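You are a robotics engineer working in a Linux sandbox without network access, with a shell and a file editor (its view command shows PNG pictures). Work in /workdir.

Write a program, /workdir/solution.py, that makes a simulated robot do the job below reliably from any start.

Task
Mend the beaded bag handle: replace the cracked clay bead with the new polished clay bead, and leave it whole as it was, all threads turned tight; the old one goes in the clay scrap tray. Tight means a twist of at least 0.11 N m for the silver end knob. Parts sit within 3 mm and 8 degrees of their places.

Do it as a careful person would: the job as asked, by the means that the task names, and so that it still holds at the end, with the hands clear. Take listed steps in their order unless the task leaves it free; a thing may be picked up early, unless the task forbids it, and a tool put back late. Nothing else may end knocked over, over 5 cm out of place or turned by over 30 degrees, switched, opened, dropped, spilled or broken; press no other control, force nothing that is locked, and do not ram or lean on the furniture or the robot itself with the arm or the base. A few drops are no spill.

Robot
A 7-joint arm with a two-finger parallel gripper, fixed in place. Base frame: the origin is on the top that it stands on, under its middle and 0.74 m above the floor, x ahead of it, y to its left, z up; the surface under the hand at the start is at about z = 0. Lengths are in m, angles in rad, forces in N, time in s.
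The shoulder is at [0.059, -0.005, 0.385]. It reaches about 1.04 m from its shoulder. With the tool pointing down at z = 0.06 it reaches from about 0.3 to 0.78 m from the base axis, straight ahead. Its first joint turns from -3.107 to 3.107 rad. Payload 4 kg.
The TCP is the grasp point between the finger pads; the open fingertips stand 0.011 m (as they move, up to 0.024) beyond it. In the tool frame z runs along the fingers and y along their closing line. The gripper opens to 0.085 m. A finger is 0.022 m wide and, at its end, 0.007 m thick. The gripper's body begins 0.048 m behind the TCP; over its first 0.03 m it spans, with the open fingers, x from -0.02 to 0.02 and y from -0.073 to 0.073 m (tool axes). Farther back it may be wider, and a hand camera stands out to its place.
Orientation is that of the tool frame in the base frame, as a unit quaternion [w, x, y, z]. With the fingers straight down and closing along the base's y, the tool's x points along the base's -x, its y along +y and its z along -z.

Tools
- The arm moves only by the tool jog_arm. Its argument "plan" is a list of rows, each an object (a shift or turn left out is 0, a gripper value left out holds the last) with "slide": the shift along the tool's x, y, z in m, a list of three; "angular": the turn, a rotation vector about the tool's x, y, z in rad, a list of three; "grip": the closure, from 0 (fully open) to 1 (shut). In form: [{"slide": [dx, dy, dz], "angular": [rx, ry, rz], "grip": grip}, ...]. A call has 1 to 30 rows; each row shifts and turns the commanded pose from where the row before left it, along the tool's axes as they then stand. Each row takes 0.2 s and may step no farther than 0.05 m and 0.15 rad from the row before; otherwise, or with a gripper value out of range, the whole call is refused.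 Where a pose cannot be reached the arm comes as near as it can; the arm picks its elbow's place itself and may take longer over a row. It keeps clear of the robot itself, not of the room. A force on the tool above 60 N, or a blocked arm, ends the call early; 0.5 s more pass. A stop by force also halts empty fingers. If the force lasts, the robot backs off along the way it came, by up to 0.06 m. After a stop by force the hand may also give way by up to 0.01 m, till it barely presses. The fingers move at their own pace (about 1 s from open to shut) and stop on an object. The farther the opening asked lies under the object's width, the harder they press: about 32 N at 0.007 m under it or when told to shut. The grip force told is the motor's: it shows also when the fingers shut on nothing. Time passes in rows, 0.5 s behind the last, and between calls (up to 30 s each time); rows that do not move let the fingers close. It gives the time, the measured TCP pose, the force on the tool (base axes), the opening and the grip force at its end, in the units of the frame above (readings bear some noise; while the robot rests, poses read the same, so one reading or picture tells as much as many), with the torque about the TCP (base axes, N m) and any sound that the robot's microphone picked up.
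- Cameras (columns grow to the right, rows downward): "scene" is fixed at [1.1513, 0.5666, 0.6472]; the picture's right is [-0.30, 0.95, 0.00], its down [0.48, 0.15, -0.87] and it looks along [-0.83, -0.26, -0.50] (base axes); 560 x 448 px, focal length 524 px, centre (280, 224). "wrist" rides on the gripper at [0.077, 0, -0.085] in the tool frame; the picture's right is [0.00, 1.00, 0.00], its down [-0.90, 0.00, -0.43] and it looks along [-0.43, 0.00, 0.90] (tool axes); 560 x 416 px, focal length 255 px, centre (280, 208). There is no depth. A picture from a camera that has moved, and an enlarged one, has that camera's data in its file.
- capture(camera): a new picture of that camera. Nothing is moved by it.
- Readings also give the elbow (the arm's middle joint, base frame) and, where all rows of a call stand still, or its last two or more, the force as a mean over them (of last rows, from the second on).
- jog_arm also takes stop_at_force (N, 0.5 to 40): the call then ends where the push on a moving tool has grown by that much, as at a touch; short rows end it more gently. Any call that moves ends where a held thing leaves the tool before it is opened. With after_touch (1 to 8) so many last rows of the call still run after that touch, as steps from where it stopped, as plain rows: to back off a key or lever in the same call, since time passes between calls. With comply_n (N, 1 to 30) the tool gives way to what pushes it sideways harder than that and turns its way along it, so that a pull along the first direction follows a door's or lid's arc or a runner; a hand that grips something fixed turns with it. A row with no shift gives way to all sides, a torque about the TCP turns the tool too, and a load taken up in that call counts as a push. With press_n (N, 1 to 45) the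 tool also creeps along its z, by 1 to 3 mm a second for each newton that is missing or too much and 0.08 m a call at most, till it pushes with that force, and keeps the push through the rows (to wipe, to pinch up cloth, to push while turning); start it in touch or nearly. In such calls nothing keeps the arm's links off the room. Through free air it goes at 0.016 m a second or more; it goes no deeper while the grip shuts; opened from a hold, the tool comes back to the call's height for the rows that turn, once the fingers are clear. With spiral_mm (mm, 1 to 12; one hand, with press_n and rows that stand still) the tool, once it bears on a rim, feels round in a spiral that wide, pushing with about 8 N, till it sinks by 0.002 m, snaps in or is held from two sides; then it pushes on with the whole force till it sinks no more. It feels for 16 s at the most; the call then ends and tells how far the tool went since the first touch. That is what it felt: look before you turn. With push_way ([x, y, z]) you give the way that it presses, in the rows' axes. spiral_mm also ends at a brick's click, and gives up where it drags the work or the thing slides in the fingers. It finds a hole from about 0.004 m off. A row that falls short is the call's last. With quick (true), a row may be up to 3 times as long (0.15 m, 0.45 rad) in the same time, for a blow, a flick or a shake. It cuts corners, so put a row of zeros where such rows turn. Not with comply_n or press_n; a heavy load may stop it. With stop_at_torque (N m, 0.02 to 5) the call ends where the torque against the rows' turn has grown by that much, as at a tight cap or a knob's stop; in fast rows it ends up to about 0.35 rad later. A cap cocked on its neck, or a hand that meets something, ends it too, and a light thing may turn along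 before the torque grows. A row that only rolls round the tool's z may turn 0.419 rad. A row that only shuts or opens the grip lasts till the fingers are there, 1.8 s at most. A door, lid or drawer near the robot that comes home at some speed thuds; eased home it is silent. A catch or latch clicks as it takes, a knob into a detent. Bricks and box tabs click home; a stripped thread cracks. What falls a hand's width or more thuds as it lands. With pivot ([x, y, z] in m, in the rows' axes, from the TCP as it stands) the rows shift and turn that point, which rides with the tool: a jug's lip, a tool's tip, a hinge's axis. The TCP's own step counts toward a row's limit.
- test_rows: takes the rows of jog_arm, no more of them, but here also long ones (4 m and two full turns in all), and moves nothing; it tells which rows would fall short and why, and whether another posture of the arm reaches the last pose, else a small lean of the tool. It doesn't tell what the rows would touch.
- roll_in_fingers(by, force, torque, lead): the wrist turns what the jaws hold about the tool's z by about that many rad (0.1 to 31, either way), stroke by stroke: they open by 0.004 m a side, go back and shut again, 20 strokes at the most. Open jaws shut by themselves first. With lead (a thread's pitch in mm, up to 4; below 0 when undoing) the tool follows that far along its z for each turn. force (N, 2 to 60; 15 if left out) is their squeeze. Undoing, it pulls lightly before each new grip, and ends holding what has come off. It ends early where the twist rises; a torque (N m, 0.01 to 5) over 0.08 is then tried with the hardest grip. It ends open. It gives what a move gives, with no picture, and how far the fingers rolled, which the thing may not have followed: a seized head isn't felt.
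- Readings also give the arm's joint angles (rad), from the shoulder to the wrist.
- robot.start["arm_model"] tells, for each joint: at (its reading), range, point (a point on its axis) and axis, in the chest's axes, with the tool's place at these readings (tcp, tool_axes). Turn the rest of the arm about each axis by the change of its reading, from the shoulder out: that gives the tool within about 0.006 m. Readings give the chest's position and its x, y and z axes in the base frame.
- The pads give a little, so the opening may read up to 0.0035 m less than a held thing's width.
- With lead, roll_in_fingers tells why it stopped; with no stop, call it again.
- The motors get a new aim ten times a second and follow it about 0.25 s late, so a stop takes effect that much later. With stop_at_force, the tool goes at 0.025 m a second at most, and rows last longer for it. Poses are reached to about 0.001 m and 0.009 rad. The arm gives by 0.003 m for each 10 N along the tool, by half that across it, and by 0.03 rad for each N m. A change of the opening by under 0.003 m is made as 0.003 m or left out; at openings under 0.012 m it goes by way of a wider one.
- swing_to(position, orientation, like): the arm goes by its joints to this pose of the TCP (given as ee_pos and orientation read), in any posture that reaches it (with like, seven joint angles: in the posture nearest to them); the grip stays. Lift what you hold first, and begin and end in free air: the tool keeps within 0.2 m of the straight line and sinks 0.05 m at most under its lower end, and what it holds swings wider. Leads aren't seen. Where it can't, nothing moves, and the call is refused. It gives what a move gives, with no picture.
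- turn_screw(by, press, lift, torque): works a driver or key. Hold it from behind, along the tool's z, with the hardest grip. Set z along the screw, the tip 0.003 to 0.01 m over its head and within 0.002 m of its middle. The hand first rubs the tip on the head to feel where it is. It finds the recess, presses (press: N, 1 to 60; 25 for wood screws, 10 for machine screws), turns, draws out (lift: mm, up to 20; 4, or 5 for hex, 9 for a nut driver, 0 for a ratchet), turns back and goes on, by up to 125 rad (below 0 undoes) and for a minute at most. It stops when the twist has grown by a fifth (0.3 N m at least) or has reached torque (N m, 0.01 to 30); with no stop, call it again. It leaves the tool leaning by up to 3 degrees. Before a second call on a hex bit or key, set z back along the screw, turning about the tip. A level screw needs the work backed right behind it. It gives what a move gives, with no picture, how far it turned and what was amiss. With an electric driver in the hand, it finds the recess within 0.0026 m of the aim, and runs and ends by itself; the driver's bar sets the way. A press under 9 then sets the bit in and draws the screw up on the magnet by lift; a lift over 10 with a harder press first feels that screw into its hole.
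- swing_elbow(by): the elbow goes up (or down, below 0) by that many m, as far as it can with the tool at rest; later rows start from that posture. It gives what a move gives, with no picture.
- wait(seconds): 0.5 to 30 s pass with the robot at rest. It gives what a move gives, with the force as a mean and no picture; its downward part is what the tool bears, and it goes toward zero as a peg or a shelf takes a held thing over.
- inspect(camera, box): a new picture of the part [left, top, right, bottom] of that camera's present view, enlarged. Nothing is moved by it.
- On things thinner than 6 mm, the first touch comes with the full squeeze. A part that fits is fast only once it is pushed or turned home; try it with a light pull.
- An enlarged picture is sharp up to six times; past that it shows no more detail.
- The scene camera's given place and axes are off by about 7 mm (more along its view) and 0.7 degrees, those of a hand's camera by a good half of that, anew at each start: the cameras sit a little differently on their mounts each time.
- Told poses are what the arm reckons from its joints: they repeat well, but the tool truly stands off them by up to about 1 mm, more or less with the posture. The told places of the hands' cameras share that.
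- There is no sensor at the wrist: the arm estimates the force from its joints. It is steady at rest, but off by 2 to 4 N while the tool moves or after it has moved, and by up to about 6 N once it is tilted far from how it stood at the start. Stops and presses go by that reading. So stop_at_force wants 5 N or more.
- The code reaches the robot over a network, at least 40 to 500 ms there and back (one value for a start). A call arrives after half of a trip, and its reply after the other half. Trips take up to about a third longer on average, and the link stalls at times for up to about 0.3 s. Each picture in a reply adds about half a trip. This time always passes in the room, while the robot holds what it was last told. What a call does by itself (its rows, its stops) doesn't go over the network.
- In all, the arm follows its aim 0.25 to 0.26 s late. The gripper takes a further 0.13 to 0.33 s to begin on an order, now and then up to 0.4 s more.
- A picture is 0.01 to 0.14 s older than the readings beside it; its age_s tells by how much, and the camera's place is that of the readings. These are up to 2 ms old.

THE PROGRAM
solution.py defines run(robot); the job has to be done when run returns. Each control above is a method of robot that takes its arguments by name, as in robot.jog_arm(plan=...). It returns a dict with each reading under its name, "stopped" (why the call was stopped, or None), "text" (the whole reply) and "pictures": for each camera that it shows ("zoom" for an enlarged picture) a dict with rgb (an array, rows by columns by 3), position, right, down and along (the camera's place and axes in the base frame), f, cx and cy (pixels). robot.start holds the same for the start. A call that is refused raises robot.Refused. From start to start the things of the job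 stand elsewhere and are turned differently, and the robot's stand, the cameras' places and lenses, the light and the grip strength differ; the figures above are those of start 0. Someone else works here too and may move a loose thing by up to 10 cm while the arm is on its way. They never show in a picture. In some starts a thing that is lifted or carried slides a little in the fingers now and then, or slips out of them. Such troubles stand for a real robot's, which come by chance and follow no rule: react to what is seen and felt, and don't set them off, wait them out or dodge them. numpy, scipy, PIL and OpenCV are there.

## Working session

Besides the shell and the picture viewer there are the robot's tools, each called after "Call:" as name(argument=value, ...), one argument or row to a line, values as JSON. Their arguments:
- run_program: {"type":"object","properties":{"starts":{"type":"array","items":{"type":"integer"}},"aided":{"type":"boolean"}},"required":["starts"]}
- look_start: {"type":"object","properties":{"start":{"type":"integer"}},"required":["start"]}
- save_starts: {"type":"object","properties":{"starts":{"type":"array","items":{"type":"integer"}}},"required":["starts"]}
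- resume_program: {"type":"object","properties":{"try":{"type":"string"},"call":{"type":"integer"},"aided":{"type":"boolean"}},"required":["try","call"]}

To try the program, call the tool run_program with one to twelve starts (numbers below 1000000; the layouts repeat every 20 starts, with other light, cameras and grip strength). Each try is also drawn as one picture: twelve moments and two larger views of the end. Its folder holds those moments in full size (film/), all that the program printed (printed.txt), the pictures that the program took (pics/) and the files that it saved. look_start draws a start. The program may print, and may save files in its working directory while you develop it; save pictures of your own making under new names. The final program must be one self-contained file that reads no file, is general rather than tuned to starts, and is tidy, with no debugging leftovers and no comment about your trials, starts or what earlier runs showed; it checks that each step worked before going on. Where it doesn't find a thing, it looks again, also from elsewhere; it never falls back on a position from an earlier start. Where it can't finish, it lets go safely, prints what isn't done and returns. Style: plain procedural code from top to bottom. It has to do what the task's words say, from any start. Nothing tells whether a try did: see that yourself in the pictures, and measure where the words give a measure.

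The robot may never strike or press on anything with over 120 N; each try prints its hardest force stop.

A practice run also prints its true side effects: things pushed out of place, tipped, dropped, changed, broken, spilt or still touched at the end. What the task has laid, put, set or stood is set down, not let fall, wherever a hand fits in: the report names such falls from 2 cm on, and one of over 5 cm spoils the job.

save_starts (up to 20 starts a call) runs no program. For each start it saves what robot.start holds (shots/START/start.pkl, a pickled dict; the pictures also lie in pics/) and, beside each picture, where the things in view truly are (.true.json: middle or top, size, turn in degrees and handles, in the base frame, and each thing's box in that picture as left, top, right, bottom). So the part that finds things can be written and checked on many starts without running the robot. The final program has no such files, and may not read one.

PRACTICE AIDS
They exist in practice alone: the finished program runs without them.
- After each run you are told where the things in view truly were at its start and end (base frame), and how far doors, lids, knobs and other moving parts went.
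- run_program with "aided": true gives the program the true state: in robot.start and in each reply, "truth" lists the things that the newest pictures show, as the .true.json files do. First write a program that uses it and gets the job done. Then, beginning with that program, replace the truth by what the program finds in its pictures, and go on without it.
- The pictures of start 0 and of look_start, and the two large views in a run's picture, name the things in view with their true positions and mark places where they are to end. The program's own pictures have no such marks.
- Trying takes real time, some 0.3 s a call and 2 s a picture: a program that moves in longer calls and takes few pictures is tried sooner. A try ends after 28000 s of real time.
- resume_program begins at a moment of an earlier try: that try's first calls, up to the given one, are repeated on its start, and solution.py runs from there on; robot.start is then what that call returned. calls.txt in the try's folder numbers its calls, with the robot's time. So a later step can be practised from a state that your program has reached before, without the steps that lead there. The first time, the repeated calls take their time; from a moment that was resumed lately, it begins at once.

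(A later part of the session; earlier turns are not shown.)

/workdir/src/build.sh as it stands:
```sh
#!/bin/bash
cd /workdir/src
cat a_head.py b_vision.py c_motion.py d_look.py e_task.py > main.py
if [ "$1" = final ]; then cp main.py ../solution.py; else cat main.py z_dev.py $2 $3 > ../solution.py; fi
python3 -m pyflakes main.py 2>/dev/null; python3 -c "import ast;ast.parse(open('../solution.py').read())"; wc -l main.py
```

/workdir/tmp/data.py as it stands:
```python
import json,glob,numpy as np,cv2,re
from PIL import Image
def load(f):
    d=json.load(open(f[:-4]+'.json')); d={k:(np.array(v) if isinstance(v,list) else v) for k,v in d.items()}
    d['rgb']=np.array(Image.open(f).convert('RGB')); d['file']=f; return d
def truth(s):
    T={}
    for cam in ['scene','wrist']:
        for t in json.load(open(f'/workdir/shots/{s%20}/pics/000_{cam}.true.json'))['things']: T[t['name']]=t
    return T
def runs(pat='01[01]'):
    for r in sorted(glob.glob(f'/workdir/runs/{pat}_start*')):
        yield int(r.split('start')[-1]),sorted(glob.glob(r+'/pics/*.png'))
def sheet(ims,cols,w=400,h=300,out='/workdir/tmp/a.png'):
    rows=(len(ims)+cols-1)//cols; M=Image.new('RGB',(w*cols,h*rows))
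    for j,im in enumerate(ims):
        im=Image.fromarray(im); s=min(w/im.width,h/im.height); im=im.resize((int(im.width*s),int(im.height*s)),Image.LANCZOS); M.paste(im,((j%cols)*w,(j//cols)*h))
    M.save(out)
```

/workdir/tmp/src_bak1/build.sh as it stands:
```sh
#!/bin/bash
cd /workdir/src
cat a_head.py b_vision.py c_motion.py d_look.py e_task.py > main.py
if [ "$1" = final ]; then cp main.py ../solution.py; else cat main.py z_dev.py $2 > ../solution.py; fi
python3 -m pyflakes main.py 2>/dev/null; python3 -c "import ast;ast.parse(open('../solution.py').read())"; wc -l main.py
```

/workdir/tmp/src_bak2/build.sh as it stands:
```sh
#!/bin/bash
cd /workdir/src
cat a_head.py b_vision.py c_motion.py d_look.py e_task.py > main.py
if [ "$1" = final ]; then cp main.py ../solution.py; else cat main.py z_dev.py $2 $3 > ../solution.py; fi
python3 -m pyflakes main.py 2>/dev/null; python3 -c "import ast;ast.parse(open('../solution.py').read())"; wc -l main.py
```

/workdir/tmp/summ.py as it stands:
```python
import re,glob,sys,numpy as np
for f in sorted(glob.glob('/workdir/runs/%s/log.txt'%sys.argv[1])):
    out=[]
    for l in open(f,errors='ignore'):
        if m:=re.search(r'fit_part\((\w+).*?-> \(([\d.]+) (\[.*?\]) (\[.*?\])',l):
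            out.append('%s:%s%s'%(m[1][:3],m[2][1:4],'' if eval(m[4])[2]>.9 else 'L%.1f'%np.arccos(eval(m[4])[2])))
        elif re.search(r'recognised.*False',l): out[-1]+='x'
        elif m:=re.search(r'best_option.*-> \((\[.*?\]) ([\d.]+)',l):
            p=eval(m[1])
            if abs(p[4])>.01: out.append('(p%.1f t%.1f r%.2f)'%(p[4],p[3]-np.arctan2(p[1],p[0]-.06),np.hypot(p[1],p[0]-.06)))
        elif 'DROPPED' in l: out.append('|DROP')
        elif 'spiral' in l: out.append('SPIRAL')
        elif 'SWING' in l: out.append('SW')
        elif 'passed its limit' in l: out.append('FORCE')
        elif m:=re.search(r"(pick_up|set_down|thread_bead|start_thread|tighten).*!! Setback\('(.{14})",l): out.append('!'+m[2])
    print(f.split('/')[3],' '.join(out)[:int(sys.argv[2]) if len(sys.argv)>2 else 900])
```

Call:
run_program(
  starts=[11,1,13,16,19,6011],
  aided=true,
)

```text
start 11: the program ran to its end; ended at 1336 s after 461 calls; force stops 0; side effects: none; picture: runs/023_start11/film.png
truly, at the start (base frame, m): amber bead middle [0.499, 0.138, 0.064], turned 45.0 degrees; turquoise bead middle [0.499, 0.138, 0.082], turned 45.0 degrees; polished clay bead middle [0.446, 0.069, 0.015], turned -40.0 degrees; silver spacer bead middle [0.499, 0.138, 0.134], turned 45.0 degrees; turquoise bead middle [0.499, 0.138, 0.15], turned 45.0 degrees; amber bead middle [0.499, 0.138, 0.168], turned 45.0 degrees; silver end knob middle [0.499, 0.138, 0.187], turned 45.0 degrees; cracked clay bead middle [0.499, 0.138, 0.116], turned 45.0 degrees; handle scrap top [0.668, 0.308, 0.005], turned 45.0 degrees; leaflet middle [0.478, 0.487, 0.133], turned 50.0 degrees
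truly, at the end (base frame, m): amber bead middle [0.498, 0.138, 0.064], turned 45.0 degrees; turquoise bead middle [0.498, 0.138, 0.082], turned 45.0 degrees; polished clay bead middle [0.499, 0.138, 0.116], turned 93.0 degrees; silver spacer bead middle [0.498, 0.138, 0.134], turned -111.0 degrees; turquoise bead middle [0.498, 0.138, 0.15], turned -6.0 degrees; amber bead middle [0.499, 0.138, 0.168], turned -91.0 degrees; silver end knob middle [0.499, 0.138, 0.187], turned 96.0 degrees; cracked clay bead middle [0.662, 0.312, 0.018], turned 108.0 degrees; handle scrap top [0.668, 0.308, 0.005], turned 45.0 degrees; bead board middle [0.346, -0.007, 0.011], turned 45.0 degrees; clay scrap tray middle [0.668, 0.308, 0.013], turned 45.0 degrees; leaflet middle [0.478, 0.487, 0.133], turned 50.0 degrees
The knob: dropped on purpose.
The amber bead: dropped on purpose.
The turquoise bead: dropped on purpose.
The spacer: dropped on purpose.
The polished bead: dropped on purpose.
The handle is mended and tight, and the cracked bead lies in the scrap tray.

start 1: the program ran to its end; ended at 1423 s after 523 calls; force stops 0; side effects: none; picture: runs/023_start1/film.png
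truly, at the start (base frame, m): amber bead middle [0.5, -0.155, 0.064], turned 0.0 degrees; turquoise bead middle [0.5, -0.155, 0.082], turned 0.0 degrees; silver spacer bead middle [0.5, -0.155, 0.097], turned 0.0 degrees; polished clay bead middle [0.538, -0.154, 0.025], turned 170.0 degrees; silver spacer bead middle [0.5, -0.155, 0.134], turned 0.0 degrees; turquoise bead middle [0.5, -0.155, 0.15], turned 0.0 degrees; amber bead middle [0.5, -0.155, 0.168], turned 0.0 degrees; silver end knob middle [0.5, -0.155, 0.187], turned 0.0 degrees; cracked clay bead middle [0.5, -0.155, 0.116], turned 0.0 degrees; handle scrap top [0.74, -0.155, 0.005], turned 0.0 degrees; leaflet middle [0.614, 0.094, 0.133], turned 6.0 degrees
truly, at the end (base frame, m): amber bead middle [0.5, -0.155, 0.064], turned 0.0 degrees; turquoise bead middle [0.5, -0.155, 0.082], turned 0.0 degrees; silver spacer bead middle [0.5, -0.155, 0.097], turned 0.0 degrees; polished clay bead middle [0.5, -0.155, 0.116], turned -152.0 degrees; silver spacer bead middle [0.5, -0.155, 0.134], turned -128.0 degrees; turquoise bead middle [0.501, -0.155, 0.15], turned -39.0 degrees; amber bead middle [0.5, -0.156, 0.168], turned -93.0 degrees; silver end knob middle [0.5, -0.155, 0.187], turned 136.0 degrees; cracked clay bead middle [0.741, -0.155, 0.018], turned -45.0 degrees; handle scrap top [0.74, -0.155, 0.005], turned 0.0 degrees; leaflet middle [0.614, 0.094, 0.133], turned 6.0 degrees; bead board middle [0.29, -0.15, 0.011], turned 0.0 degrees; clay scrap tray middle [0.74, -0.155, 0.013], turned 0.0 degrees
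The knob: dropped on purpose.
The amber bead: dropped on purpose.
The turquoise bead: dropped on purpose.
The spacer: dropped on purpose.
The spacer: the fingers did not close on it.
The polished bead: dropped on purpose.
The handle is mended and tight, and the cracked bead lies in the scrap tray.

start 13: the program ran to its end; ended at 1550 s after 539 calls; force stops 0; side effects: none; picture: runs/023_start13/film.png
truly, at the start (base frame, m): amber bead middle [0.103, -0.392, 0.064], turned -45.0 degrees; turquoise bead middle [0.103, -0.392, 0.082], turned -45.0 degrees; silver spacer bead middle [0.103, -0.392, 0.097], turned -45.0 degrees; polished clay bead middle [0.161, -0.378, 0.013], turned 154.0 degrees; silver spacer bead middle [0.103, -0.392, 0.134], turned -45.0 degrees; turquoise bead middle [0.103, -0.392, 0.15], turned -45.0 degrees; amber bead middle [0.103, -0.392, 0.168], turned -45.0 degrees; silver end knob middle [0.103, -0.392, 0.187], turned -45.0 degrees; cracked clay bead middle [0.103, -0.392, 0.116], turned -45.0 degrees; handle scrap top [0.272, -0.562, 0.005], turned -45.0 degrees; leaflet middle [0.419, -0.245, 0.133], turned -27.0 degrees
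truly, at the end (base frame, m): amber bead middle [0.103, -0.392, 0.064], turned -45.0 degrees; turquoise bead middle [0.103, -0.392, 0.082], turned -45.0 degrees; silver spacer bead middle [0.103, -0.392, 0.097], turned -45.0 degrees; polished clay bead middle [0.103, -0.392, 0.116], turned 165.0 degrees; silver spacer bead middle [0.103, -0.392, 0.134], turned 96.0 degrees; turquoise bead middle [0.102, -0.393, 0.15], turned 23.0 degrees; amber bead middle [0.102, -0.392, 0.168], turned -56.0 degrees; silver end knob middle [0.103, -0.392, 0.187], turned 158.0 degrees; cracked clay bead middle [0.276, -0.559, 0.018], turned -100.0 degrees; handle scrap top [0.273, -0.562, 0.005], turned -45.0 degrees; bead board middle [-0.042, -0.24, 0.011], turned -45.0 degrees; clay scrap tray middle [0.273, -0.562, 0.013], turned -45.0 degrees; leaflet middle [0.419, -0.245, 0.133], turned -27.0 degrees
The knob: dropped on purpose.
The amber bead: dropped on purpose.
The turquoise bead: dropped on purpose.
The turquoise bead: it slipped out of the fingers.
The spacer: dropped on purpose.
The polished bead: it slipped out of the fingers.
The polished bead: dropped on purpose.
The handle is mended and tight, and the cracked bead lies in the scrap tray.

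start 16: the program ran to its end; ended at 1241 s after 425 calls; force stops 0; side effects: none; picture: runs/023_start16/film.png
truly, at the start (base frame, m): amber bead middle [0.105, 0.45, 0.064], turned 90.0 degrees; turquoise bead middle [0.105, 0.45, 0.082], turned 90.0 degrees; silver spacer bead middle [0.105, 0.45, 0.097], turned 90.0 degrees; polished clay bead middle [0.04, 0.306, 0.013], turned 74.0 degrees; silver spacer bead middle [0.105, 0.45, 0.134], turned 90.0 degrees; turquoise bead middle [0.105, 0.45, 0.15], turned 90.0 degrees; amber bead middle [0.105, 0.45, 0.168], turned 90.0 degrees; silver end knob middle [0.105, 0.45, 0.187], turned 90.0 degrees; cracked clay bead middle [0.105, 0.45, 0.116], turned 90.0 degrees; handle scrap top [0.105, 0.69, 0.005], turned 90.0 degrees
truly, at the end (base frame, m): amber bead middle [0.105, 0.45, 0.064], turned 90.0 degrees; turquoise bead middle [0.105, 0.45, 0.082], turned 90.0 degrees; silver spacer bead middle [0.105, 0.45, 0.097], turned 90.0 degrees; polished clay bead middle [0.105, 0.45, 0.116], turned 154.0 degrees; silver spacer bead middle [0.105, 0.45, 0.134], turned 141.0 degrees; turquoise bead middle [0.105, 0.451, 0.15], turned -22.0 degrees; amber bead middle [0.105, 0.451, 0.168], turned -117.0 degrees; silver end knob middle [0.105, 0.45, 0.187], turned 55.0 degrees; cracked clay bead middle [0.105, 0.689, 0.018], turned 143.0 degrees; handle scrap top [0.105, 0.69, 0.005], turned 90.0 degrees; clay scrap tray middle [0.105, 0.69, 0.013], turned 90.0 degrees; bead board middle [-0.034, 0.26, 0.011], turned 92.0 degrees
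The knob: dropped on purpose.
The amber bead: dropped on purpose.
The turquoise bead: dropped on purpose.
The spacer: dropped on purpose.
The handle is mended and tight, and the cracked bead lies in the scrap tray.

start 19: the program ran to its end; ended at 1469 s after 538 calls; force stops 0; side effects: none; picture: runs/023_start19/film.png
truly, at the start (base frame, m): amber bead middle [0.209, -0.428, 0.064], turned -45.0 degrees; turquoise bead middle [0.209, -0.428, 0.082], turned -45.0 degrees; polished clay bead middle [0.136, -0.254, 0.025], turned 26.0 degrees; silver spacer bead middle [0.209, -0.428, 0.134], turned -45.0 degrees; turquoise bead middle [0.209, -0.428, 0.15], turned -45.0 degrees; amber bead middle [0.209, -0.428, 0.168], turned -45.0 degrees; silver end knob middle [0.209, -0.428, 0.187], turned -45.0 degrees; cracked clay bead middle [0.209, -0.428, 0.116], turned -45.0 degrees; handle scrap top [0.379, -0.597, 0.005], turned -45.0 degrees
truly, at the end (base frame, m): amber bead middle [0.209, -0.428, 0.064], turned -45.0 degrees; turquoise bead middle [0.209, -0.428, 0.082], turned -45.0 degrees; polished clay bead middle [0.209, -0.427, 0.116], turned 32.0 degrees; silver spacer bead middle [0.209, -0.428, 0.134], turned -63.0 degrees; turquoise bead middle [0.209, -0.427, 0.15], turned -170.0 degrees; amber bead middle [0.208, -0.427, 0.168], turned 22.0 degrees; silver end knob middle [0.209, -0.428, 0.187], turned -6.0 degrees; cracked clay bead middle [0.383, -0.594, 0.018], turned 17.0 degrees; handle scrap top [0.379, -0.597, 0.005], turned -45.0 degrees; bead board middle [0.149, -0.235, 0.011], turned -42.0 degrees; clay scrap tray middle [0.379, -0.597, 0.013], turned -45.0 degrees
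The knob: dropped on purpose.
The amber bead: dropped on purpose.
The turquoise bead: dropped on purpose.
The spacer: dropped on purpose.
The spacer: the fingers did not close on it.
The handle is mended and tight, and the cracked bead lies in the scrap tray.

start 6011: the program ran to its end; ended at 1474 s after 546 calls; force stops 0; side effects: none; picture: runs/023_start6011/film.png
truly, at the start (base frame, m): amber bead middle [0.499, 0.138, 0.064], turned 45.0 degrees; turquoise bead middle [0.499, 0.138, 0.082], turned 45.0 degrees; silver spacer bead middle [0.499, 0.138, 0.097], turned 45.0 degrees; polished clay bead middle [0.446, 0.069, 0.015], turned -40.0 degrees; silver spacer bead middle [0.499, 0.138, 0.134], turned 45.0 degrees; turquoise bead middle [0.499, 0.138, 0.15], turned 45.0 degrees; amber bead middle [0.499, 0.138, 0.168], turned 45.0 degrees; silver end knob middle [0.499, 0.138, 0.187], turned 45.0 degrees; cracked clay bead middle [0.499, 0.138, 0.116], turned 45.0 degrees; handle scrap top [0.668, 0.308, 0.005], turned 45.0 degrees; bead board middle [0.346, -0.007, 0.011], turned 45.0 degrees
truly, at the end (base frame, m): amber bead middle [0.499, 0.138, 0.064], turned 45.0 degrees; turquoise bead middle [0.499, 0.138, 0.082], turned 45.0 degrees; silver spacer bead middle [0.499, 0.138, 0.097], turned 45.0 degrees; polished clay bead middle [0.499, 0.138, 0.116], turned 177.0 degrees; silver spacer bead middle [0.499, 0.137, 0.134], turned 89.0 degrees; turquoise bead middle [0.498, 0.137, 0.15], turned -5.0 degrees; amber bead middle [0.499, 0.137, 0.168], turned 176.0 degrees; silver end knob middle [0.499, 0.138, 0.187], turned 169.0 degrees; cracked clay bead middle [0.664, 0.312, 0.018], turned 108.0 degrees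; handle scrap top [0.668, 0.308, 0.005], turned 45.0 degrees; bead board middle [0.346, -0.007, 0.011], turned 45.0 degrees; clay scrap tray middle [0.668, 0.308, 0.013], turned 45.0 degrees; leaflet middle [0.478, 0.487, 0.133], turned 50.0 degrees
The knob: dropped on purpose.
The knob: it slipped out of the fingers.
The amber bead: dropped on purpose.
The turquoise bead: dropped on purpose.
The spacer: dropped on purpose.
The polished bead: dropped on purpose.
The handle is mended and tight, and the cracked bead lies in the scrap tray.
```

```bash
cd /workdir; src/build.sh final; cd tmp; python3 summ.py '023*' 520; grep -h -E "STOP jog" ../runs/023*/log.txt | sed -E 's/.*STOP jog_arm stopped in row [0-9]+: //' | cut -c1-40 | sed -E 's/[0-9.]+/N/g' | sort | uniq -c
```

```text
1215 main.py
023_start1 pol:.54 (p0.7 t0.9 r0.58) |DROP kno:.31L1.8 spa:.22L1.6 kno:.31L1.8 (p-0.2 t-0.5 r0.54) (p0.9 t1.8 r0.56) |DROP amb:.51L1.6 (p-0.6 t-1.3 r0.57) (p1.0 t1.5 r0.58) SW (p1.0 t-2.1 r0.47) |DROP tur:.52L1.6 (p-0.6 t1.0 r0.49) (p1.0 t1.2 r0.56) (p0.7 t1.8 r0.58) |DROP spa:.50 spa:.50 kno:.30L2.4 (p-0.2 t-0.3 r0.59) !the fingers di spa:.05L1.6x spa:.52 spa:.52 kno:.28L2.4 (p0.4 t-0.9 r0.69) cra:.43 pol:.54 (p-0.5 t0.3 r0.51) |DROP !dropped on pur pol:.64 spa:.53 spa:.53 kno:.28L2.4 tur:.69 amb:.56 kno:.32L1.8 spa:.25L1.6 
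023_start11 pol:.53L1.6 (p-0.9 t-2.1 r0.59) |DROP kno:.34L1.8 spa:.22L1.6 kno:.34L1.8 (p-0.6 t-1.7 r0.57) (p1.0 t1.2 r0.57) (p-0.7 t-1.5 r0.56) |DROP amb:.64 (p-0.5 t-1.3 r0.64) (p-0.5 t0.0 r0.52) (p0.9 t-2.1 r0.48) |DROP tur:.53L1.6 (p-0.6 t1.0 r0.48) (p1.0 t1.8 r0.56) (p-0.7 t1.2 r0.58) |DROP spa:.45 spa:.45 kno:.28L2.4 (p0.4 t0.9 r0.67) cra:.52 pol:.53L1.6 (p-0.6 t-2.2 r0.39) |DROP !dropped on pur pol:.69 spa:.51 spa:.51 kno:.29L2.4 tur:.69 amb:.60 kno:.30 spa:.29 kno:.30
023_start13 pol:.61 (p-0.8 t-1.2 r0.50) |DROP kno:.33 spa:.37 kno:.33 (p0.9 t1.2 r0.51) |DROP amb:.57 (p-0.8 t-0.9 r0.42) |DROP tur:.54L1.6 (p-0.6 t-0.7 r0.39) (p1.0 t-1.8 r0.50) !it slipped out tur:.62 (p-0.8 t1.2 r0.45) |DROP spa:.48 spa:.48 kno:.28 (p0.4 t-1.2 r0.60) cra:.50 pol:.62 (p-0.5 t1.3 r0.39) !it slipped out pol:.57L1.6 (p-0.4 t0.0 r0.51) |DROP !dropped on pur pol:.56L1.6 (p-0.6 t1.2 r0.52) (p1.0 t-1.5 r0.52) pol:.64 spa:.41 spa:.41 kno:.30 tur:.68 amb:.60 kno:.32 spa:.35 kno:.32
023_start16 pol:.64 (p-1.0 t-2.1 r0.56) |DROP kno:.35L1.8 spa:.22L1.6 kno:.35L1.8 (p-0.6 t-2.3 r0.55) (p1.0 t1.2 r0.57) (p-0.7 t-0.0 r0.40) |DROP amb:.58 (p0.8 t1.5 r0.54) |DROP tur:.62L1.6 (p-0.4 t0.1 r0.53) (p1.0 t1.8 r0.49) SW (p0.8 t1.2 r0.59) |DROP spa:.52 spa:.52 kno:.29L2.4 (p0.4 t0.9 r0.69) cra:.55 pol:.62 spa:.43 spa:.45 kno:.26L2.4 tur:.66 amb:.60 kno:.34 spa:.27 kno:.34
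023_start19 pol:.66 (p0.8 t0.9 r0.57) |DROP SW kno:.28L1.8 spa:.22L1.6 kno:.28L1.8 (p1.0 t1.2 r0.57) (p0.8 t1.5 r0.53) |DROP amb:.64L1.6 (p-0.6 t-1.9 r0.44) (p1.0 t1.2 r0.53) (p1.0 t1.8 r0.43) |DROP tur:.67L1.6 (p-0.4 t-0.6 r0.50) (p1.0 t1.8 r0.56) (p-0.8 t-1.2 r0.39) |DROP spa:.50 spa:.50 kno:.27L2.4 (p0.4 t0.9 r0.67) cra:.53 pol:.68 spa:.52 spa:.52 kno:.29L2.4 !the fingers di SW spa:.05L1.6x spa:.54 spa:.54 kno:.28L2.4 tur:.69 amb:.60 kno:.24L3.1 spa:.23 kno:.24L3.1 (p1.0 t1.2 r0.49) kno:.24L2.4 spa:.28 kno:.35 (p-0.6 t-1.8 
023_start6011 pol:.53L1.6 (p0.9 t1.2 r0.55) |DROP kno:.32L1.8 spa:.25L1.6 kno:.32L1.8 (p-0.6 t-0.4 r0.51) !it slipped out kno:.32L1.8 spa:.23L1.6 kno:.32L1.8 (p-0.6 t-0.3 r0.50) (p1.0 t1.8 r0.57) (p-0.8 t1.2 r0.56) |DROP amb:.56L1.6 (p-0.4 t-1.9 r0.65) (p1.0 t1.2 r0.58) (p-1.0 t0.9 r0.45) |DROP tur:.55L1.6 (p-0.5 t-0.7 r0.43) (p1.0 t1.2 r0.56) |DROP SW spa:.53 spa:.53 kno:.27 (p0.4 t0.9 r0.68) cra:.51 pol:.52L1.6 (p-0.6 t-2.4 r0.39) |DROP !dropped on pur pol:.64L1.6 (p-0.2 t2.5 r0.66) (p1.0 t1.2 r0.56) pol:.68 spa:.52 spa:.52 kn
      2 the held thing left the tool; the comman
```

```bash
cd /workdir; cmp solution.py src/main.py && grep -c "_DROPPED\|_log" solution.py; awk 'length>120' solution.py | wc -l; cp solution.py tmp/final_v3.py; md5sum solution.py
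```

```text
0
0
982379859970eb93c9b1a51f2088b606  solution.py
```

Call:
run_program(
  starts=[20011,21031,22001,23000,24002,25003,26004,27006,28012,29015,30017,31013],
)

```text
start 20011: the program ran to its end; ended at 1581 s after 837 calls; force stops 0; side effects: handle clay0 on the floor; picture: runs/024_start20011/film.png
truly, at the start (base frame, m): amber bead middle [0.499, 0.138, 0.064], turned 45.0 degrees; turquoise bead middle [0.499, 0.138, 0.082], turned 45.0 degrees; silver spacer bead middle [0.499, 0.138, 0.097], turned 45.0 degrees; polished clay bead middle [0.446, 0.069, 0.015], turned -40.0 degrees; silver spacer bead middle [0.499, 0.138, 0.134], turned 45.0 degrees; turquoise bead middle [0.499, 0.138, 0.15], turned 45.0 degrees; amber bead middle [0.499, 0.138, 0.168], turned 45.0 degrees; silver end knob middle [0.499, 0.138, 0.187], turned 45.0 degrees; cracked clay bead middle [0.499, 0.138, 0.116], turned 45.0 degrees; handle scrap top [0.668, 0.307, 0.005], turned 45.0 degrees
truly, at the end (base frame, m): amber bead middle [0.499, 0.138, 0.064], turned 45.0 degrees; turquoise bead middle [0.499, 0.138, 0.082], turned 45.0 degrees; silver spacer bead middle [0.499, 0.138, 0.097], turned 45.0 degrees; silver spacer bead middle [0.51, 0.006, 0.006], turned 38.0 degrees; turquoise bead middle [0.57, 0.234, 0.01], turned 56.0 degrees; amber bead middle [0.618, 0.139, 0.008], turned 44.0 degrees; silver end knob middle [0.571, 0.043, 0.012], turned 40.0 degrees; cracked clay bead middle [0.665, 0.312, 0.018], turned 108.0 degrees; handle scrap top [0.668, 0.307, 0.005], turned 45.0 degrees
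The spacer: it slipped out of the fingers.
The polished bead: it slipped out of the fingers.
The polished bead: it is nowhere to be seen.
The polished bead: it is nowhere to be seen.
The polished bead: it is nowhere to be seen.
The polished bead: it is nowhere to be seen.
The polished bead: it is nowhere to be seen.
The polished bead: it is nowhere to be seen.
The polished bead: it is nowhere to be seen.
Stopped: the polished bead gave trouble 8 times over.
Not done: put on the polished bead, put on the spacer, put on the turquoise bead, put on the amber bead, put on and tighten the knob

start 21031: the program ran to its end; ended at 963 s after 308 calls; force stops 0; side effects: none; picture: runs/024_start21031/film.png
truly, at the start (base frame, m): amber bead middle [0.499, 0.138, 0.064], turned 45.0 degrees; turquoise bead middle [0.499, 0.138, 0.082], turned 45.0 degrees; silver spacer bead middle [0.499, 0.138, 0.097], turned 45.0 degrees; polished clay bead middle [0.446, 0.069, 0.015], turned -40.0 degrees; silver spacer bead middle [0.499, 0.138, 0.134], turned 45.0 degrees; turquoise bead middle [0.499, 0.138, 0.15], turned 45.0 degrees; amber bead middle [0.499, 0.138, 0.168], turned 45.0 degrees; silver end knob middle [0.499, 0.138, 0.187], turned 45.0 degrees; cracked clay bead middle [0.499, 0.138, 0.116], turned 45.0 degrees; handle scrap top [0.668, 0.307, 0.005], turned 45.0 degrees; leaflet middle [0.478, 0.487, 0.133], turned 50.0 degrees
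truly, at the end (base frame, m): amber bead middle [0.499, 0.138, 0.064], turned 45.0 degrees; turquoise bead middle [0.499, 0.138, 0.082], turned 45.0 degrees; silver spacer bead middle [0.499, 0.138, 0.097], turned 45.0 degrees; polished clay bead middle [0.498, 0.137, 0.116], turned -147.0 degrees; silver spacer bead middle [0.499, 0.138, 0.134], turned 48.0 degrees; turquoise bead middle [0.499, 0.138, 0.15], turned 46.0 degrees; amber bead middle [0.499, 0.138, 0.168], turned 47.0 degrees; silver end knob middle [0.499, 0.138, 0.187], turned -25.0 degrees; cracked clay bead middle [0.664, 0.314, 0.018], turned 107.0 degrees; handle scrap top [0.668, 0.307, 0.005], turned 45.0 degrees; bead board middle [0.346, -0.007, 0.011], turned 45.0 degrees; clay scrap tray middle [0.668, 0.307, 0.013], turned 45.0 degrees; leaflet middle [0.478, 0.487, 0.133], turned 50.0 degrees
The handle is mended and tight, and the cracked bead lies in the scrap tray.

start 22001: the program ran to its end; ended at 996 s after 317 calls; force stops 0; side effects: none; picture: runs/024_start22001/film.png
truly, at the start (base frame, m): amber bead middle [0.5, -0.155, 0.064], turned 0.0 degrees; turquoise bead middle [0.5, -0.155, 0.082], turned 0.0 degrees; silver spacer bead middle [0.5, -0.155, 0.097], turned 0.0 degrees; polished clay bead middle [0.538, -0.154, 0.025], turned 170.0 degrees; silver spacer bead middle [0.5, -0.155, 0.134], turned 0.0 degrees; turquoise bead middle [0.5, -0.155, 0.15], turned 0.0 degrees; amber bead middle [0.5, -0.155, 0.168], turned 0.0 degrees; silver end knob middle [0.5, -0.155, 0.187], turned 0.0 degrees; cracked clay bead middle [0.5, -0.155, 0.116], turned 0.0 degrees; handle scrap top [0.74, -0.155, 0.005], turned 0.0 degrees; leaflet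 middle [0.614, 0.094, 0.133], turned 6.0 degrees; bead board middle [0.29, -0.15, 0.011], turned 0.0 degrees
truly, at the end (base frame, m): amber bead middle [0.5, -0.155, 0.064], turned 0.0 degrees; turquoise bead middle [0.5, -0.155, 0.082], turned 0.0 degrees; silver spacer bead middle [0.5, -0.155, 0.097], turned 0.0 degrees; polished clay bead middle [0.5, -0.155, 0.116], turned 75.0 degrees; silver spacer bead middle [0.5, -0.155, 0.134], turned 0.0 degrees; turquoise bead middle [0.5, -0.155, 0.15], turned 0.0 degrees; amber bead middle [0.5, -0.154, 0.168], turned 0.0 degrees; silver end knob middle [0.5, -0.155, 0.187], turned -81.0 degrees; cracked clay bead middle [0.739, -0.148, 0.018], turned -44.0 degrees; handle scrap top [0.74, -0.155, 0.005], turned 0.0 degrees; leaflet middle [0.614, 0.094, 0.133], turned 6.0 degrees; bead board middle [0.29, -0.15, 0.011], turned 0.0 degrees; clay scrap tray middle [0.74, -0.155, 0.013], turned 0.0 degrees
The handle is mended and tight, and the cracked bead lies in the scrap tray.

start 23000: the program ran to its end; ended at 1110 s after 318 calls; force stops 0; side effects: none; picture: runs/024_start23000/film.png
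truly, at the start (base frame, m): amber bead middle [0.393, 0.315, 0.064], turned 45.0 degrees; turquoise bead middle [0.393, 0.315, 0.082], turned 45.0 degrees; polished clay bead middle [0.182, 0.397, 0.013], turned -14.0 degrees; silver spacer bead middle [0.393, 0.315, 0.134], turned 45.0 degrees; turquoise bead middle [0.393, 0.315, 0.15], turned 45.0 degrees; amber bead middle [0.393, 0.315, 0.168], turned 45.0 degrees; silver end knob middle [0.393, 0.315, 0.187], turned 45.0 degrees; cracked clay bead middle [0.393, 0.315, 0.116], turned 45.0 degrees; handle scrap top [0.562, 0.484, 0.005], turned 45.0 degrees
truly, at the end (base frame, m): amber bead middle [0.393, 0.315, 0.064], turned 45.0 degrees; turquoise bead middle [0.393, 0.315, 0.082], turned 45.0 degrees; polished clay bead middle [0.392, 0.314, 0.116], turned -168.0 degrees; silver spacer bead middle [0.393, 0.315, 0.134], turned 43.0 degrees; turquoise bead middle [0.392, 0.315, 0.15], turned 41.0 degrees; amber bead middle [0.393, 0.315, 0.168], turned 43.0 degrees; silver end knob middle [0.393, 0.315, 0.187], turned -37.0 degrees; cracked clay bead middle [0.557, 0.489, 0.018], turned -6.0 degrees; handle scrap top [0.562, 0.484, 0.005], turned 45.0 degrees; clay scrap tray middle [0.562, 0.484, 0.013], turned 45.0 degrees; leaflet middle [0.341, 0.636, 0.133], turned 31.0 degrees; bead board middle [0.15, 0.263, 0.011], turned 17.0 degrees
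The turquoise bead: the fingers did not close on it.
The handle is mended and tight, and the cracked bead lies in the scrap tray.

start 24002: the program ran to its end; ended at 922 s after 287 calls; force stops 0; side effects: none; picture: runs/024_start24002/film.png
truly, at the start (base frame, m): amber bead middle [0.205, 0.55, 0.064], turned 90.0 degrees; turquoise bead middle [0.205, 0.55, 0.082], turned 90.0 degrees; polished clay bead middle [0.321, 0.455, 0.013], turned -102.0 degrees; silver spacer bead middle [0.205, 0.55, 0.134], turned 90.0 degrees; turquoise bead middle [0.205, 0.55, 0.15], turned 90.0 degrees; amber bead middle [0.205, 0.55, 0.168], turned 90.0 degrees; silver end knob middle [0.205, 0.55, 0.187], turned 90.0 degrees; cracked clay bead middle [0.205, 0.55, 0.116], turned 90.0 degrees; handle scrap top [0.205, 0.79, 0.005], turned 90.0 degrees; bead board middle [0.2, 0.34, 0.011], turned 90.0 degrees
truly, at the end (base frame, m): amber bead middle [0.205, 0.55, 0.064], turned 90.0 degrees; turquoise bead middle [0.205, 0.55, 0.082], turned 90.0 degrees; polished clay bead middle [0.204, 0.55, 0.116], turned -87.0 degrees; silver spacer bead middle [0.205, 0.55, 0.134], turned 89.0 degrees; turquoise bead middle [0.204, 0.55, 0.15], turned 89.0 degrees; amber bead middle [0.205, 0.55, 0.168], turned 90.0 degrees; silver end knob middle [0.205, 0.55, 0.187], turned 4.0 degrees; cracked clay bead middle [0.204, 0.791, 0.018], turned 94.0 degrees; handle scrap top [0.205, 0.79, 0.005], turned 90.0 degrees; bead board middle [0.2, 0.34, 0.011], turned 90.0 degrees; clay scrap tray middle [0.205, 0.79, 0.013], turned 90.0 degrees
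The handle is mended and tight, and the cracked bead lies in the scrap tray.

start 25003: the program ran to its end; ended at 1048 s after 340 calls; force stops 0; side effects: none; picture: runs/024_start25003/film.png
truly, at the start (base frame, m): amber bead middle [0.251, 0.527, 0.064], turned 45.0 degrees; turquoise bead middle [0.251, 0.527, 0.082], turned 45.0 degrees; silver spacer bead middle [0.251, 0.527, 0.097], turned 45.0 degrees; polished clay bead middle [0.349, 0.517, 0.013], turned 33.0 degrees; silver spacer bead middle [0.251, 0.527, 0.134], turned 45.0 degrees; turquoise bead middle [0.251, 0.527, 0.15], turned 45.0 degrees; amber bead middle [0.251, 0.527, 0.168], turned 45.0 degrees; silver end knob middle [0.251, 0.527, 0.187], turned 45.0 degrees; cracked clay bead middle [0.251, 0.527, 0.116], turned 45.0 degrees; handle scrap top [0.421, 0.696, 0.005], turned 45.0 degrees
truly, at the end (base frame, m): amber bead middle [0.251, 0.527, 0.064], turned 45.0 degrees; turquoise bead middle [0.251, 0.527, 0.082], turned 45.0 degrees; silver spacer bead middle [0.251, 0.527, 0.097], turned 45.0 degrees; polished clay bead middle [0.252, 0.526, 0.116], turned 51.0 degrees; silver spacer bead middle [0.251, 0.527, 0.134], turned 45.0 degrees; turquoise bead middle [0.251, 0.527, 0.15], turned 18.0 degrees; amber bead middle [0.251, 0.527, 0.168], turned 45.0 degrees; silver end knob middle [0.251, 0.527, 0.187], turned -46.0 degrees; cracked clay bead middle [0.415, 0.703, 0.018], turned 20.0 degrees; handle scrap top [0.421, 0.696, 0.005], turned 45.0 degrees; bead board middle [0.099, 0.382, 0.011], turned 45.0 degrees; clay scrap tray middle [0.421, 0.696, 0.013], turned 45.0 degrees; leaflet middle [0.128, 0.814, 0.133], turned 53.0 degrees
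The turquoise bead: the fingers did not close on it.
The handle is mended and tight, and the cracked bead lies in the scrap tray.

start 26004: the program ran to its end; ended at 1017 s after 340 calls; force stops 0; side effects: none; picture: runs/024_start26004/film.png
truly, at the start (base frame, m): amber bead middle [0.5, 0.145, 0.064], turned 0.0 degrees; turquoise bead middle [0.5, 0.145, 0.082], turned 0.0 degrees; polished clay bead middle [0.445, 0.196, 0.013], turned -117.0 degrees; silver spacer bead middle [0.5, 0.145, 0.134], turned 0.0 degrees; turquoise bead middle [0.5, 0.145, 0.15], turned 0.0 degrees; amber bead middle [0.5, 0.145, 0.168], turned 0.0 degrees; silver end knob middle [0.5, 0.145, 0.187], turned 0.0 degrees; cracked clay bead middle [0.5, 0.145, 0.116], turned 0.0 degrees; handle scrap top [0.74, 0.145, 0.005], turned 0.0 degrees
truly, at the end (base frame, m): amber bead middle [0.5, 0.145, 0.064], turned 0.0 degrees; turquoise bead middle [0.5, 0.145, 0.082], turned 0.0 degrees; polished clay bead middle [0.5, 0.145, 0.116], turned 161.0 degrees; silver spacer bead middle [0.501, 0.145, 0.134], turned -89.0 degrees; turquoise bead middle [0.5, 0.145, 0.15], turned 0.0 degrees; amber bead middle [0.501, 0.145, 0.168], turned 0.0 degrees; silver end knob middle [0.5, 0.145, 0.187], turned -81.0 degrees; cracked clay bead middle [0.74, 0.145, 0.018], turned 45.0 degrees; handle scrap top [0.74, 0.145, 0.005], turned 0.0 degrees; bead board middle [0.29, 0.15, 0.011], turned 0.0 degrees; leaflet middle [0.746, 0.357, 0.133], turned -14.0 degrees; clay scrap tray middle [0.74, 0.145, 0.013], turned 0.0 degrees
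The spacer: the fingers did not close on it.
The handle is mended and tight, and the cracked bead lies in the scrap tray.

start 27006: the program ran to its end; ended at 1001 s after 284 calls; force stops 0; side effects: none; picture: runs/024_start27006/film.png
truly, at the start (base frame, m): amber bead middle [0.205, 0.45, 0.064], turned 90.0 degrees; turquoise bead middle [0.205, 0.45, 0.082], turned 90.0 degrees; silver spacer bead middle [0.205, 0.45, 0.097], turned 90.0 degrees; polished clay bead middle [0.148, 0.51, 0.013], turned 117.0 degrees; silver spacer bead middle [0.205, 0.45, 0.134], turned 90.0 degrees; turquoise bead middle [0.205, 0.45, 0.15], turned 90.0 degrees; amber bead middle [0.205, 0.45, 0.168], turned 90.0 degrees; silver end knob middle [0.205, 0.45, 0.187], turned 90.0 degrees; cracked clay bead middle [0.205, 0.45, 0.116], turned 90.0 degrees; handle scrap top [0.205, 0.69, 0.005], turned 90.0 degrees
truly, at the end (base frame, m): amber bead middle [0.205, 0.45, 0.064], turned 90.0 degrees; turquoise bead middle [0.205, 0.45, 0.082], turned 90.0 degrees; polished clay bead middle [0.205, 0.451, 0.116], turned 103.0 degrees; silver spacer bead middle [0.205, 0.451, 0.134], turned 91.0 degrees; turquoise bead middle [0.205, 0.45, 0.15], turned 107.0 degrees; amber bead middle [0.205, 0.45, 0.168], turned 91.0 degrees; silver end knob middle [0.205, 0.45, 0.187], turned 9.0 degrees; cracked clay bead middle [0.204, 0.689, 0.018], turned 147.0 degrees; handle scrap top [0.205, 0.69, 0.005], turned 90.0 degrees; bead board middle [0.2, 0.24, 0.011], turned 90.0 degrees; clay scrap tray middle [0.205, 0.69, 0.013], turned 90.0 degrees
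The handle is mended and tight, and the cracked bead lies in the scrap tray.

start 28012: the program ran to its end; ended at 966 s after 315 calls; force stops 0; side effects: none; picture: runs/024_start28012/film.png
truly, at the start (base frame, m): amber bead middle [0.534, 0.173, 0.064], turned 45.0 degrees; turquoise bead middle [0.534, 0.173, 0.082], turned 45.0 degrees; silver spacer bead middle [0.534, 0.173, 0.097], turned 45.0 degrees; polished clay bead middle [0.633, 0.198, 0.013], turned -130.0 degrees; silver spacer bead middle [0.534, 0.173, 0.134], turned 45.0 degrees; turquoise bead middle [0.534, 0.173, 0.15], turned 45.0 degrees; amber bead middle [0.534, 0.173, 0.168], turned 45.0 degrees; silver end knob middle [0.534, 0.173, 0.187], turned 45.0 degrees; cracked clay bead middle [0.534, 0.173, 0.116], turned 45.0 degrees; handle scrap top [0.704, 0.343, 0.005], turned 45.0 degrees
truly, at the end (base frame, m): amber bead middle [0.534, 0.173, 0.064], turned 45.0 degrees; turquoise bead middle [0.534, 0.173, 0.082], turned 45.0 degrees; silver spacer bead middle [0.534, 0.173, 0.097], turned 45.0 degrees; polished clay bead middle [0.534, 0.174, 0.116], turned -124.0 degrees; silver spacer bead middle [0.534, 0.173, 0.134], turned 38.0 degrees; turquoise bead middle [0.534, 0.173, 0.15], turned 45.0 degrees; amber bead middle [0.534, 0.173, 0.168], turned 46.0 degrees; silver end knob middle [0.534, 0.173, 0.187], turned -24.0 degrees; cracked clay bead middle [0.7, 0.347, 0.018], turned 2.0 degrees; handle scrap top [0.704, 0.343, 0.005], turned 45.0 degrees; bead board middle [0.382, 0.028, 0.011], turned 45.0 degrees; clay scrap tray middle [0.704, 0.343, 0.013], turned 45.0 degrees
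The spacer: the fingers did not close on it.
The handle is mended and tight, and the cracked bead lies in the scrap tray.

start 29015: the program ran to its end; ended at 1027 s after 316 calls; force stops 0; side effects: none; picture: runs/024_start29015/film.png
truly, at the start (base frame, m): amber bead middle [0.255, 0.55, 0.064], turned 90.0 degrees; turquoise bead middle [0.255, 0.55, 0.082], turned 90.0 degrees; polished clay bead middle [0.308, 0.482, 0.013], turned 27.0 degrees; silver spacer bead middle [0.255, 0.55, 0.134], turned 90.0 degrees; turquoise bead middle [0.255, 0.55, 0.15], turned 90.0 degrees; amber bead middle [0.255, 0.55, 0.168], turned 90.0 degrees; silver end knob middle [0.255, 0.55, 0.187], turned 90.0 degrees; cracked clay bead middle [0.255, 0.55, 0.116], turned 90.0 degrees; handle scrap top [0.255, 0.79, 0.005], turned 90.0 degrees; bead board middle [0.25, 0.34, 0.011], turned 90.0 degrees
truly, at the end (base frame, m): amber bead middle [0.255, 0.55, 0.064], turned 90.0 degrees; turquoise bead middle [0.255, 0.55, 0.082], turned 90.0 degrees; polished clay bead middle [0.255, 0.55, 0.116], turned 37.0 degrees; silver spacer bead middle [0.255, 0.55, 0.134], turned 103.0 degrees; turquoise bead middle [0.255, 0.55, 0.15], turned 91.0 degrees; amber bead middle [0.255, 0.551, 0.168], turned 101.0 degrees; silver end knob middle [0.255, 0.55, 0.187], turned 13.0 degrees; cracked clay bead middle [0.245, 0.789, 0.018], turned 99.0 degrees; handle scrap top [0.255, 0.79, 0.005], turned 90.0 degrees; bead board middle [0.25, 0.34, 0.011], turned 90.0 degrees; clay scrap tray middle [0.255, 0.79, 0.013], turned 90.0 degrees
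The polished bead: the fingers did not close on it.
The handle is mended and tight, and the cracked bead lies in the scrap tray.

start 30017: the program ran to its end; ended at 987 s after 313 calls; force stops 0; side effects: none; picture: runs/024_start30017/film.png
truly, at the start (base frame, m): amber bead middle [0.5, -0.155, 0.064], turned 0.0 degrees; turquoise bead middle [0.5, -0.155, 0.082], turned 0.0 degrees; silver spacer bead middle [0.5, -0.155, 0.097], turned 0.0 degrees; polished clay bead middle [0.374, -0.116, 0.013], turned 83.0 degrees; silver spacer bead middle [0.5, -0.155, 0.134], turned 0.0 degrees; turquoise bead middle [0.5, -0.155, 0.15], turned 0.0 degrees; amber bead middle [0.5, -0.155, 0.168], turned 0.0 degrees; silver end knob middle [0.5, -0.155, 0.187], turned 0.0 degrees; cracked clay bead middle [0.5, -0.155, 0.116], turned 0.0 degrees; handle scrap top [0.74, -0.155, 0.005], turned 0.0 degrees
truly, at the end (base frame, m): amber bead middle [0.5, -0.155, 0.064], turned 0.0 degrees; turquoise bead middle [0.5, -0.155, 0.082], turned 0.0 degrees; silver spacer bead middle [0.5, -0.155, 0.097], turned 0.0 degrees; polished clay bead middle [0.5, -0.156, 0.116], turned 123.0 degrees; silver spacer bead middle [0.5, -0.155, 0.134], turned 0.0 degrees; turquoise bead middle [0.501, -0.156, 0.15], turned 0.0 degrees; amber bead middle [0.501, -0.155, 0.168], turned 15.0 degrees; silver end knob middle [0.5, -0.155, 0.187], turned -79.0 degrees; cracked clay bead middle [0.739, -0.156, 0.018], turned -42.0 degrees; handle scrap top [0.74, -0.155, 0.005], turned 0.0 degrees; bead board middle [0.318, -0.23, 0.011], turned 27.0 degrees; clay scrap tray middle [0.74, -0.155, 0.013], turned 0.0 degrees; leaflet middle [0.684, 0.168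, 0.133], turned -15.0 degrees
The amber bead: the fingers did not close on it.
The handle is mended and tight, and the cracked bead lies in the scrap tray.

start 31013: the program ran to its end; ended at 1014 s after 311 calls; force stops 0; side effects: none; picture: runs/024_start31013/film.png
truly, at the start (base frame, m): amber bead middle [0.103, -0.392, 0.064], turned -45.0 degrees; turquoise bead middle [0.103, -0.392, 0.082], turned -45.0 degrees; silver spacer bead middle [0.103, -0.392, 0.097], turned -45.0 degrees; polished clay bead middle [0.161, -0.378, 0.013], turned 154.0 degrees; silver spacer bead middle [0.103, -0.392, 0.134], turned -45.0 degrees; turquoise bead middle [0.103, -0.392, 0.15], turned -45.0 degrees; amber bead middle [0.103, -0.392, 0.168], turned -45.0 degrees; silver end knob middle [0.103, -0.392, 0.187], turned -45.0 degrees; cracked clay bead middle [0.103, -0.392, 0.116], turned -45.0 degrees; handle scrap top [0.272, -0.562, 0.005], turned -45.0 degrees; bead board middle [-0.042, -0.24, 0.011], turned -45.0 degrees
truly, at the end (base frame, m): amber bead middle [0.103, -0.392, 0.064], turned -45.0 degrees; turquoise bead middle [0.103, -0.392, 0.082], turned -45.0 degrees; polished clay bead middle [0.103, -0.393, 0.116], turned 59.0 degrees; silver spacer bead middle [0.102, -0.393, 0.134], turned -48.0 degrees; turquoise bead middle [0.102, -0.392, 0.15], turned -46.0 degrees; amber bead middle [0.102, -0.393, 0.168], turned -45.0 degrees; silver end knob middle [0.103, -0.392, 0.187], turned -128.0 degrees; cracked clay bead middle [0.276, -0.56, 0.018], turned -100.0 degrees; handle scrap top [0.272, -0.562, 0.005], turned -45.0 degrees; bead board middle [-0.042, -0.24, 0.011], turned -45.0 degrees; clay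 scrap tray middle [0.272, -0.562, 0.013], turned -45.0 degrees; leaflet middle [0.419, -0.245, 0.133], turned -27.0 degrees
The handle is mended and tight, and the cracked bead lies in the scrap tray.
```

```bash
cd /workdir; ls runs/024_start20011/pics | grep png | head -34 | tr '\n' ' '; echo; grep -n -E "test_rows|inspect|capture|swing" runs/024_start20011/calls.txt | sed -n '20,50p' | cut -d: -f2 | paste - - - - | cut -c1-150; ls runs/024_start20011/film
```

```text
000_scene.png 000_wrist.png 001_scene.png 004_wrist.png 008_wrist.png 012_wrist.png 015_zoom.png 019_zoom.png 022_zoom.png 026_zoom.png 029_zoom.png 033_zoom.png 150_wrist.png 153_wrist.png 163_zoom.png 166_zoom.png 169_wrist.png 172_wrist.png 176_zoom.png 179_zoom.png 203_zoom.png 206_zoom.png 220_wrist.png 223_wrist.png 226_wrist.png 229_zoom.png 232_zoom.png 236_wrist.png 240_wrist.png 243_wrist.png 247_zoom.png 250_zoom.png 253_wrist.png 256_wrist.png 
114 398.8 s test_rows	130 425.5 s capture	133 430.4 s capture	134 430.6 s test_rows
142 452.0 s inspect	145 456.9 s inspect	148 459.0 s capture	151 463.9 s capture
154 468.1 s inspect	157 473.8 s inspect	158 475.3 s test_rows	169 497.7 s test_rows
179 521.5 s inspect	182 526.4 s inspect	183 527.3 s test_rows	195 551.2 s capture
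198 556.1 s capture	201 561.0 s capture	204 564.2 s inspect	207 571.9 s inspect
211 576.8 s capture	214 581.7 s capture	217 586.6 s capture	221 591.2 s inspect
224 596.1 s inspect	227 601.1 s capture	230 606.2 s capture	233 611.2 s capture
236 616.1 s inspect	239 621.1 s inspect	242 624.8 s inspect	
00_0s.png
01_18s.png
02_46s.png
03_263s.png
04_333s.png
05_413s.png
06_520s.png
07_648s.png
08_802s.png
09_1051s.png
10_1298s.png
11_1581s.png
```

```bash
cd /workdir; sed -n '180,196p' runs/024_start20011/calls.txt | paste - - - - | cut -c1-150; cd tmp; python3 - <<'E'
from data import *
d='/workdir/runs/024_start20011/pics/'
for n in ['203_zoom','206_zoom','220_wrist']: print(n,load(d+n+'.png')['position'])
sheet([load(d+n+'.png')['rgb'] for n in ['203_zoom','206_zoom','220_wrist','223_wrist']],4,480,360)
E
```

```text
180 525.5 s jog_arm	181 526.3 s jog_arm	182 526.4 s inspect	183 527.3 s test_rows
184 528.3 s jog_arm	185 530.7 s jog_arm	186 538.7 s jog_arm	187 539.5 s jog_arm
188 540.3 s jog_arm	189 543.3 s jog_arm	190 544.5 s jog_arm	191 545.9 s jog_arm
192 546.9 s jog_arm	193 550.3 s jog_arm	194 551.1 s jog_arm	195 551.2 s capture
196 555.2 s jog_arm			
203_zoom [ 0.6063 -0.1001  0.3346]
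206_zoom [0.6159 0.0373 0.3345]
220_wrist [0.4811 0.0623 0.5043]
```

View /workdir/tmp/a.png

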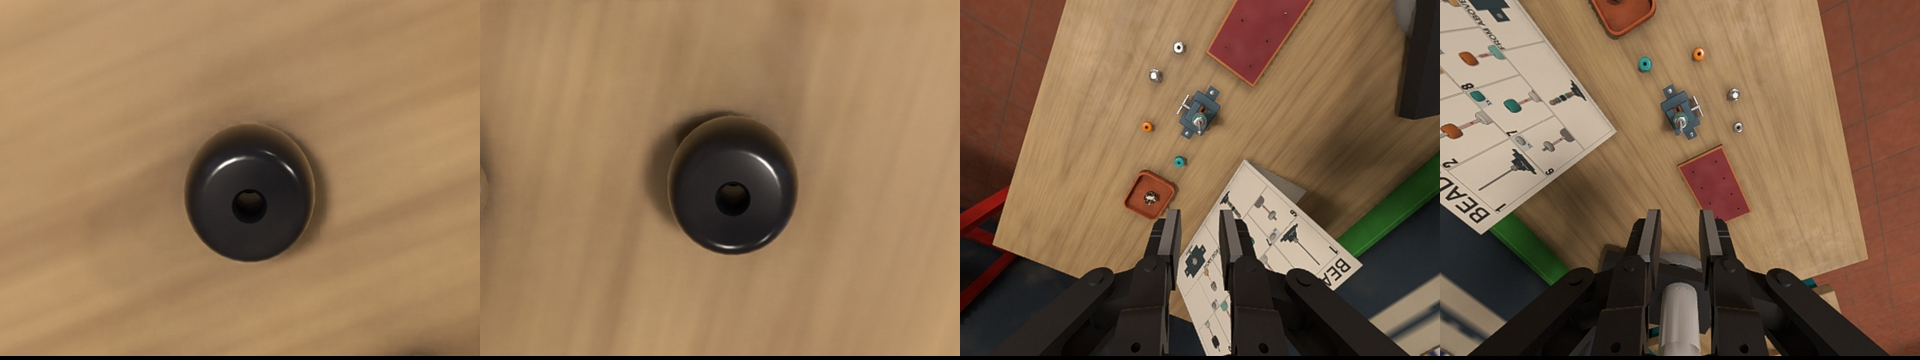

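```bash
cd /workdir; cat > solution.py <<'E'
def run(robot):
    s = robot.start
    print({k: s[k] for k in ("t", "ee_pos", "grip_width", "stopped") if k in s})
    for _ in range(8):
        r = robot.capture(camera="scene")
        print(r["t"], [t["centre"] for t in r.get("truth", []) if "polished" in t["name"]], end="; ")
        robot.wait(seconds=0.5)
E
```

```text
(no output)
```

Call:
resume_program(
  try="024_start20011",
  call=192,
  aided=true,
)

```text
start 20011: the program crashed; ended at 547 s after 1 calls; force stops 0; side effects: handle clay0 on the floor; picture: runs/025_start20011/film.png
truly, at the start (base frame, m): amber bead middle [0.499, 0.138, 0.064], turned 45.0 degrees; turquoise bead middle [0.499, 0.138, 0.082], turned 45.0 degrees; silver spacer bead middle [0.499, 0.138, 0.097], turned 45.0 degrees; polished clay bead middle [0.446, 0.069, 0.015], turned -40.0 degrees; silver spacer bead middle [0.499, 0.138, 0.134], turned 45.0 degrees; turquoise bead middle [0.499, 0.138, 0.15], turned 45.0 degrees; amber bead middle [0.499, 0.138, 0.168], turned 45.0 degrees; silver end knob middle [0.499, 0.138, 0.187], turned 45.0 degrees; cracked clay bead middle [0.499, 0.138, 0.116], turned 45.0 degrees; handle scrap top [0.668, 0.307, 0.005], turned 45.0 degrees
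truly, at the end (base frame, m): amber bead middle [0.499, 0.138, 0.064], turned 45.0 degrees; turquoise bead middle [0.499, 0.138, 0.082], turned 45.0 degrees; silver spacer bead middle [0.499, 0.138, 0.097], turned 45.0 degrees; silver spacer bead middle [0.51, 0.006, 0.006], turned 38.0 degrees; turquoise bead middle [0.57, 0.234, 0.01], turned 56.0 degrees; amber bead middle [0.618, 0.139, 0.008], turned 44.0 degrees; silver end knob middle [0.571, 0.043, 0.012], turned 40.0 degrees; cracked clay bead middle [0.665, 0.312, 0.018], turned 108.0 degrees; handle scrap top [0.668, 0.307, 0.005], turned 45.0 degrees; bead board middle [0.346, -0.007, 0.011], turned 45.0 degrees; clay scrap tray middle [0.668, 0.307, 0.013], turned 45.0 degrees
{'t': 546.9, 'ee_pos': [0.5746, -0.0294, 0.2504], 'grip_width': 0.0224, 'stopped': None}
Traceback (most recent call last):
  File "solution.py", line 6, in run
    print(r["t"], [t["centre"] for t in r.get("truth", []) if "polished" in t["name"]], end="; ")
          ~^^^^^
KeyError: 't'
```

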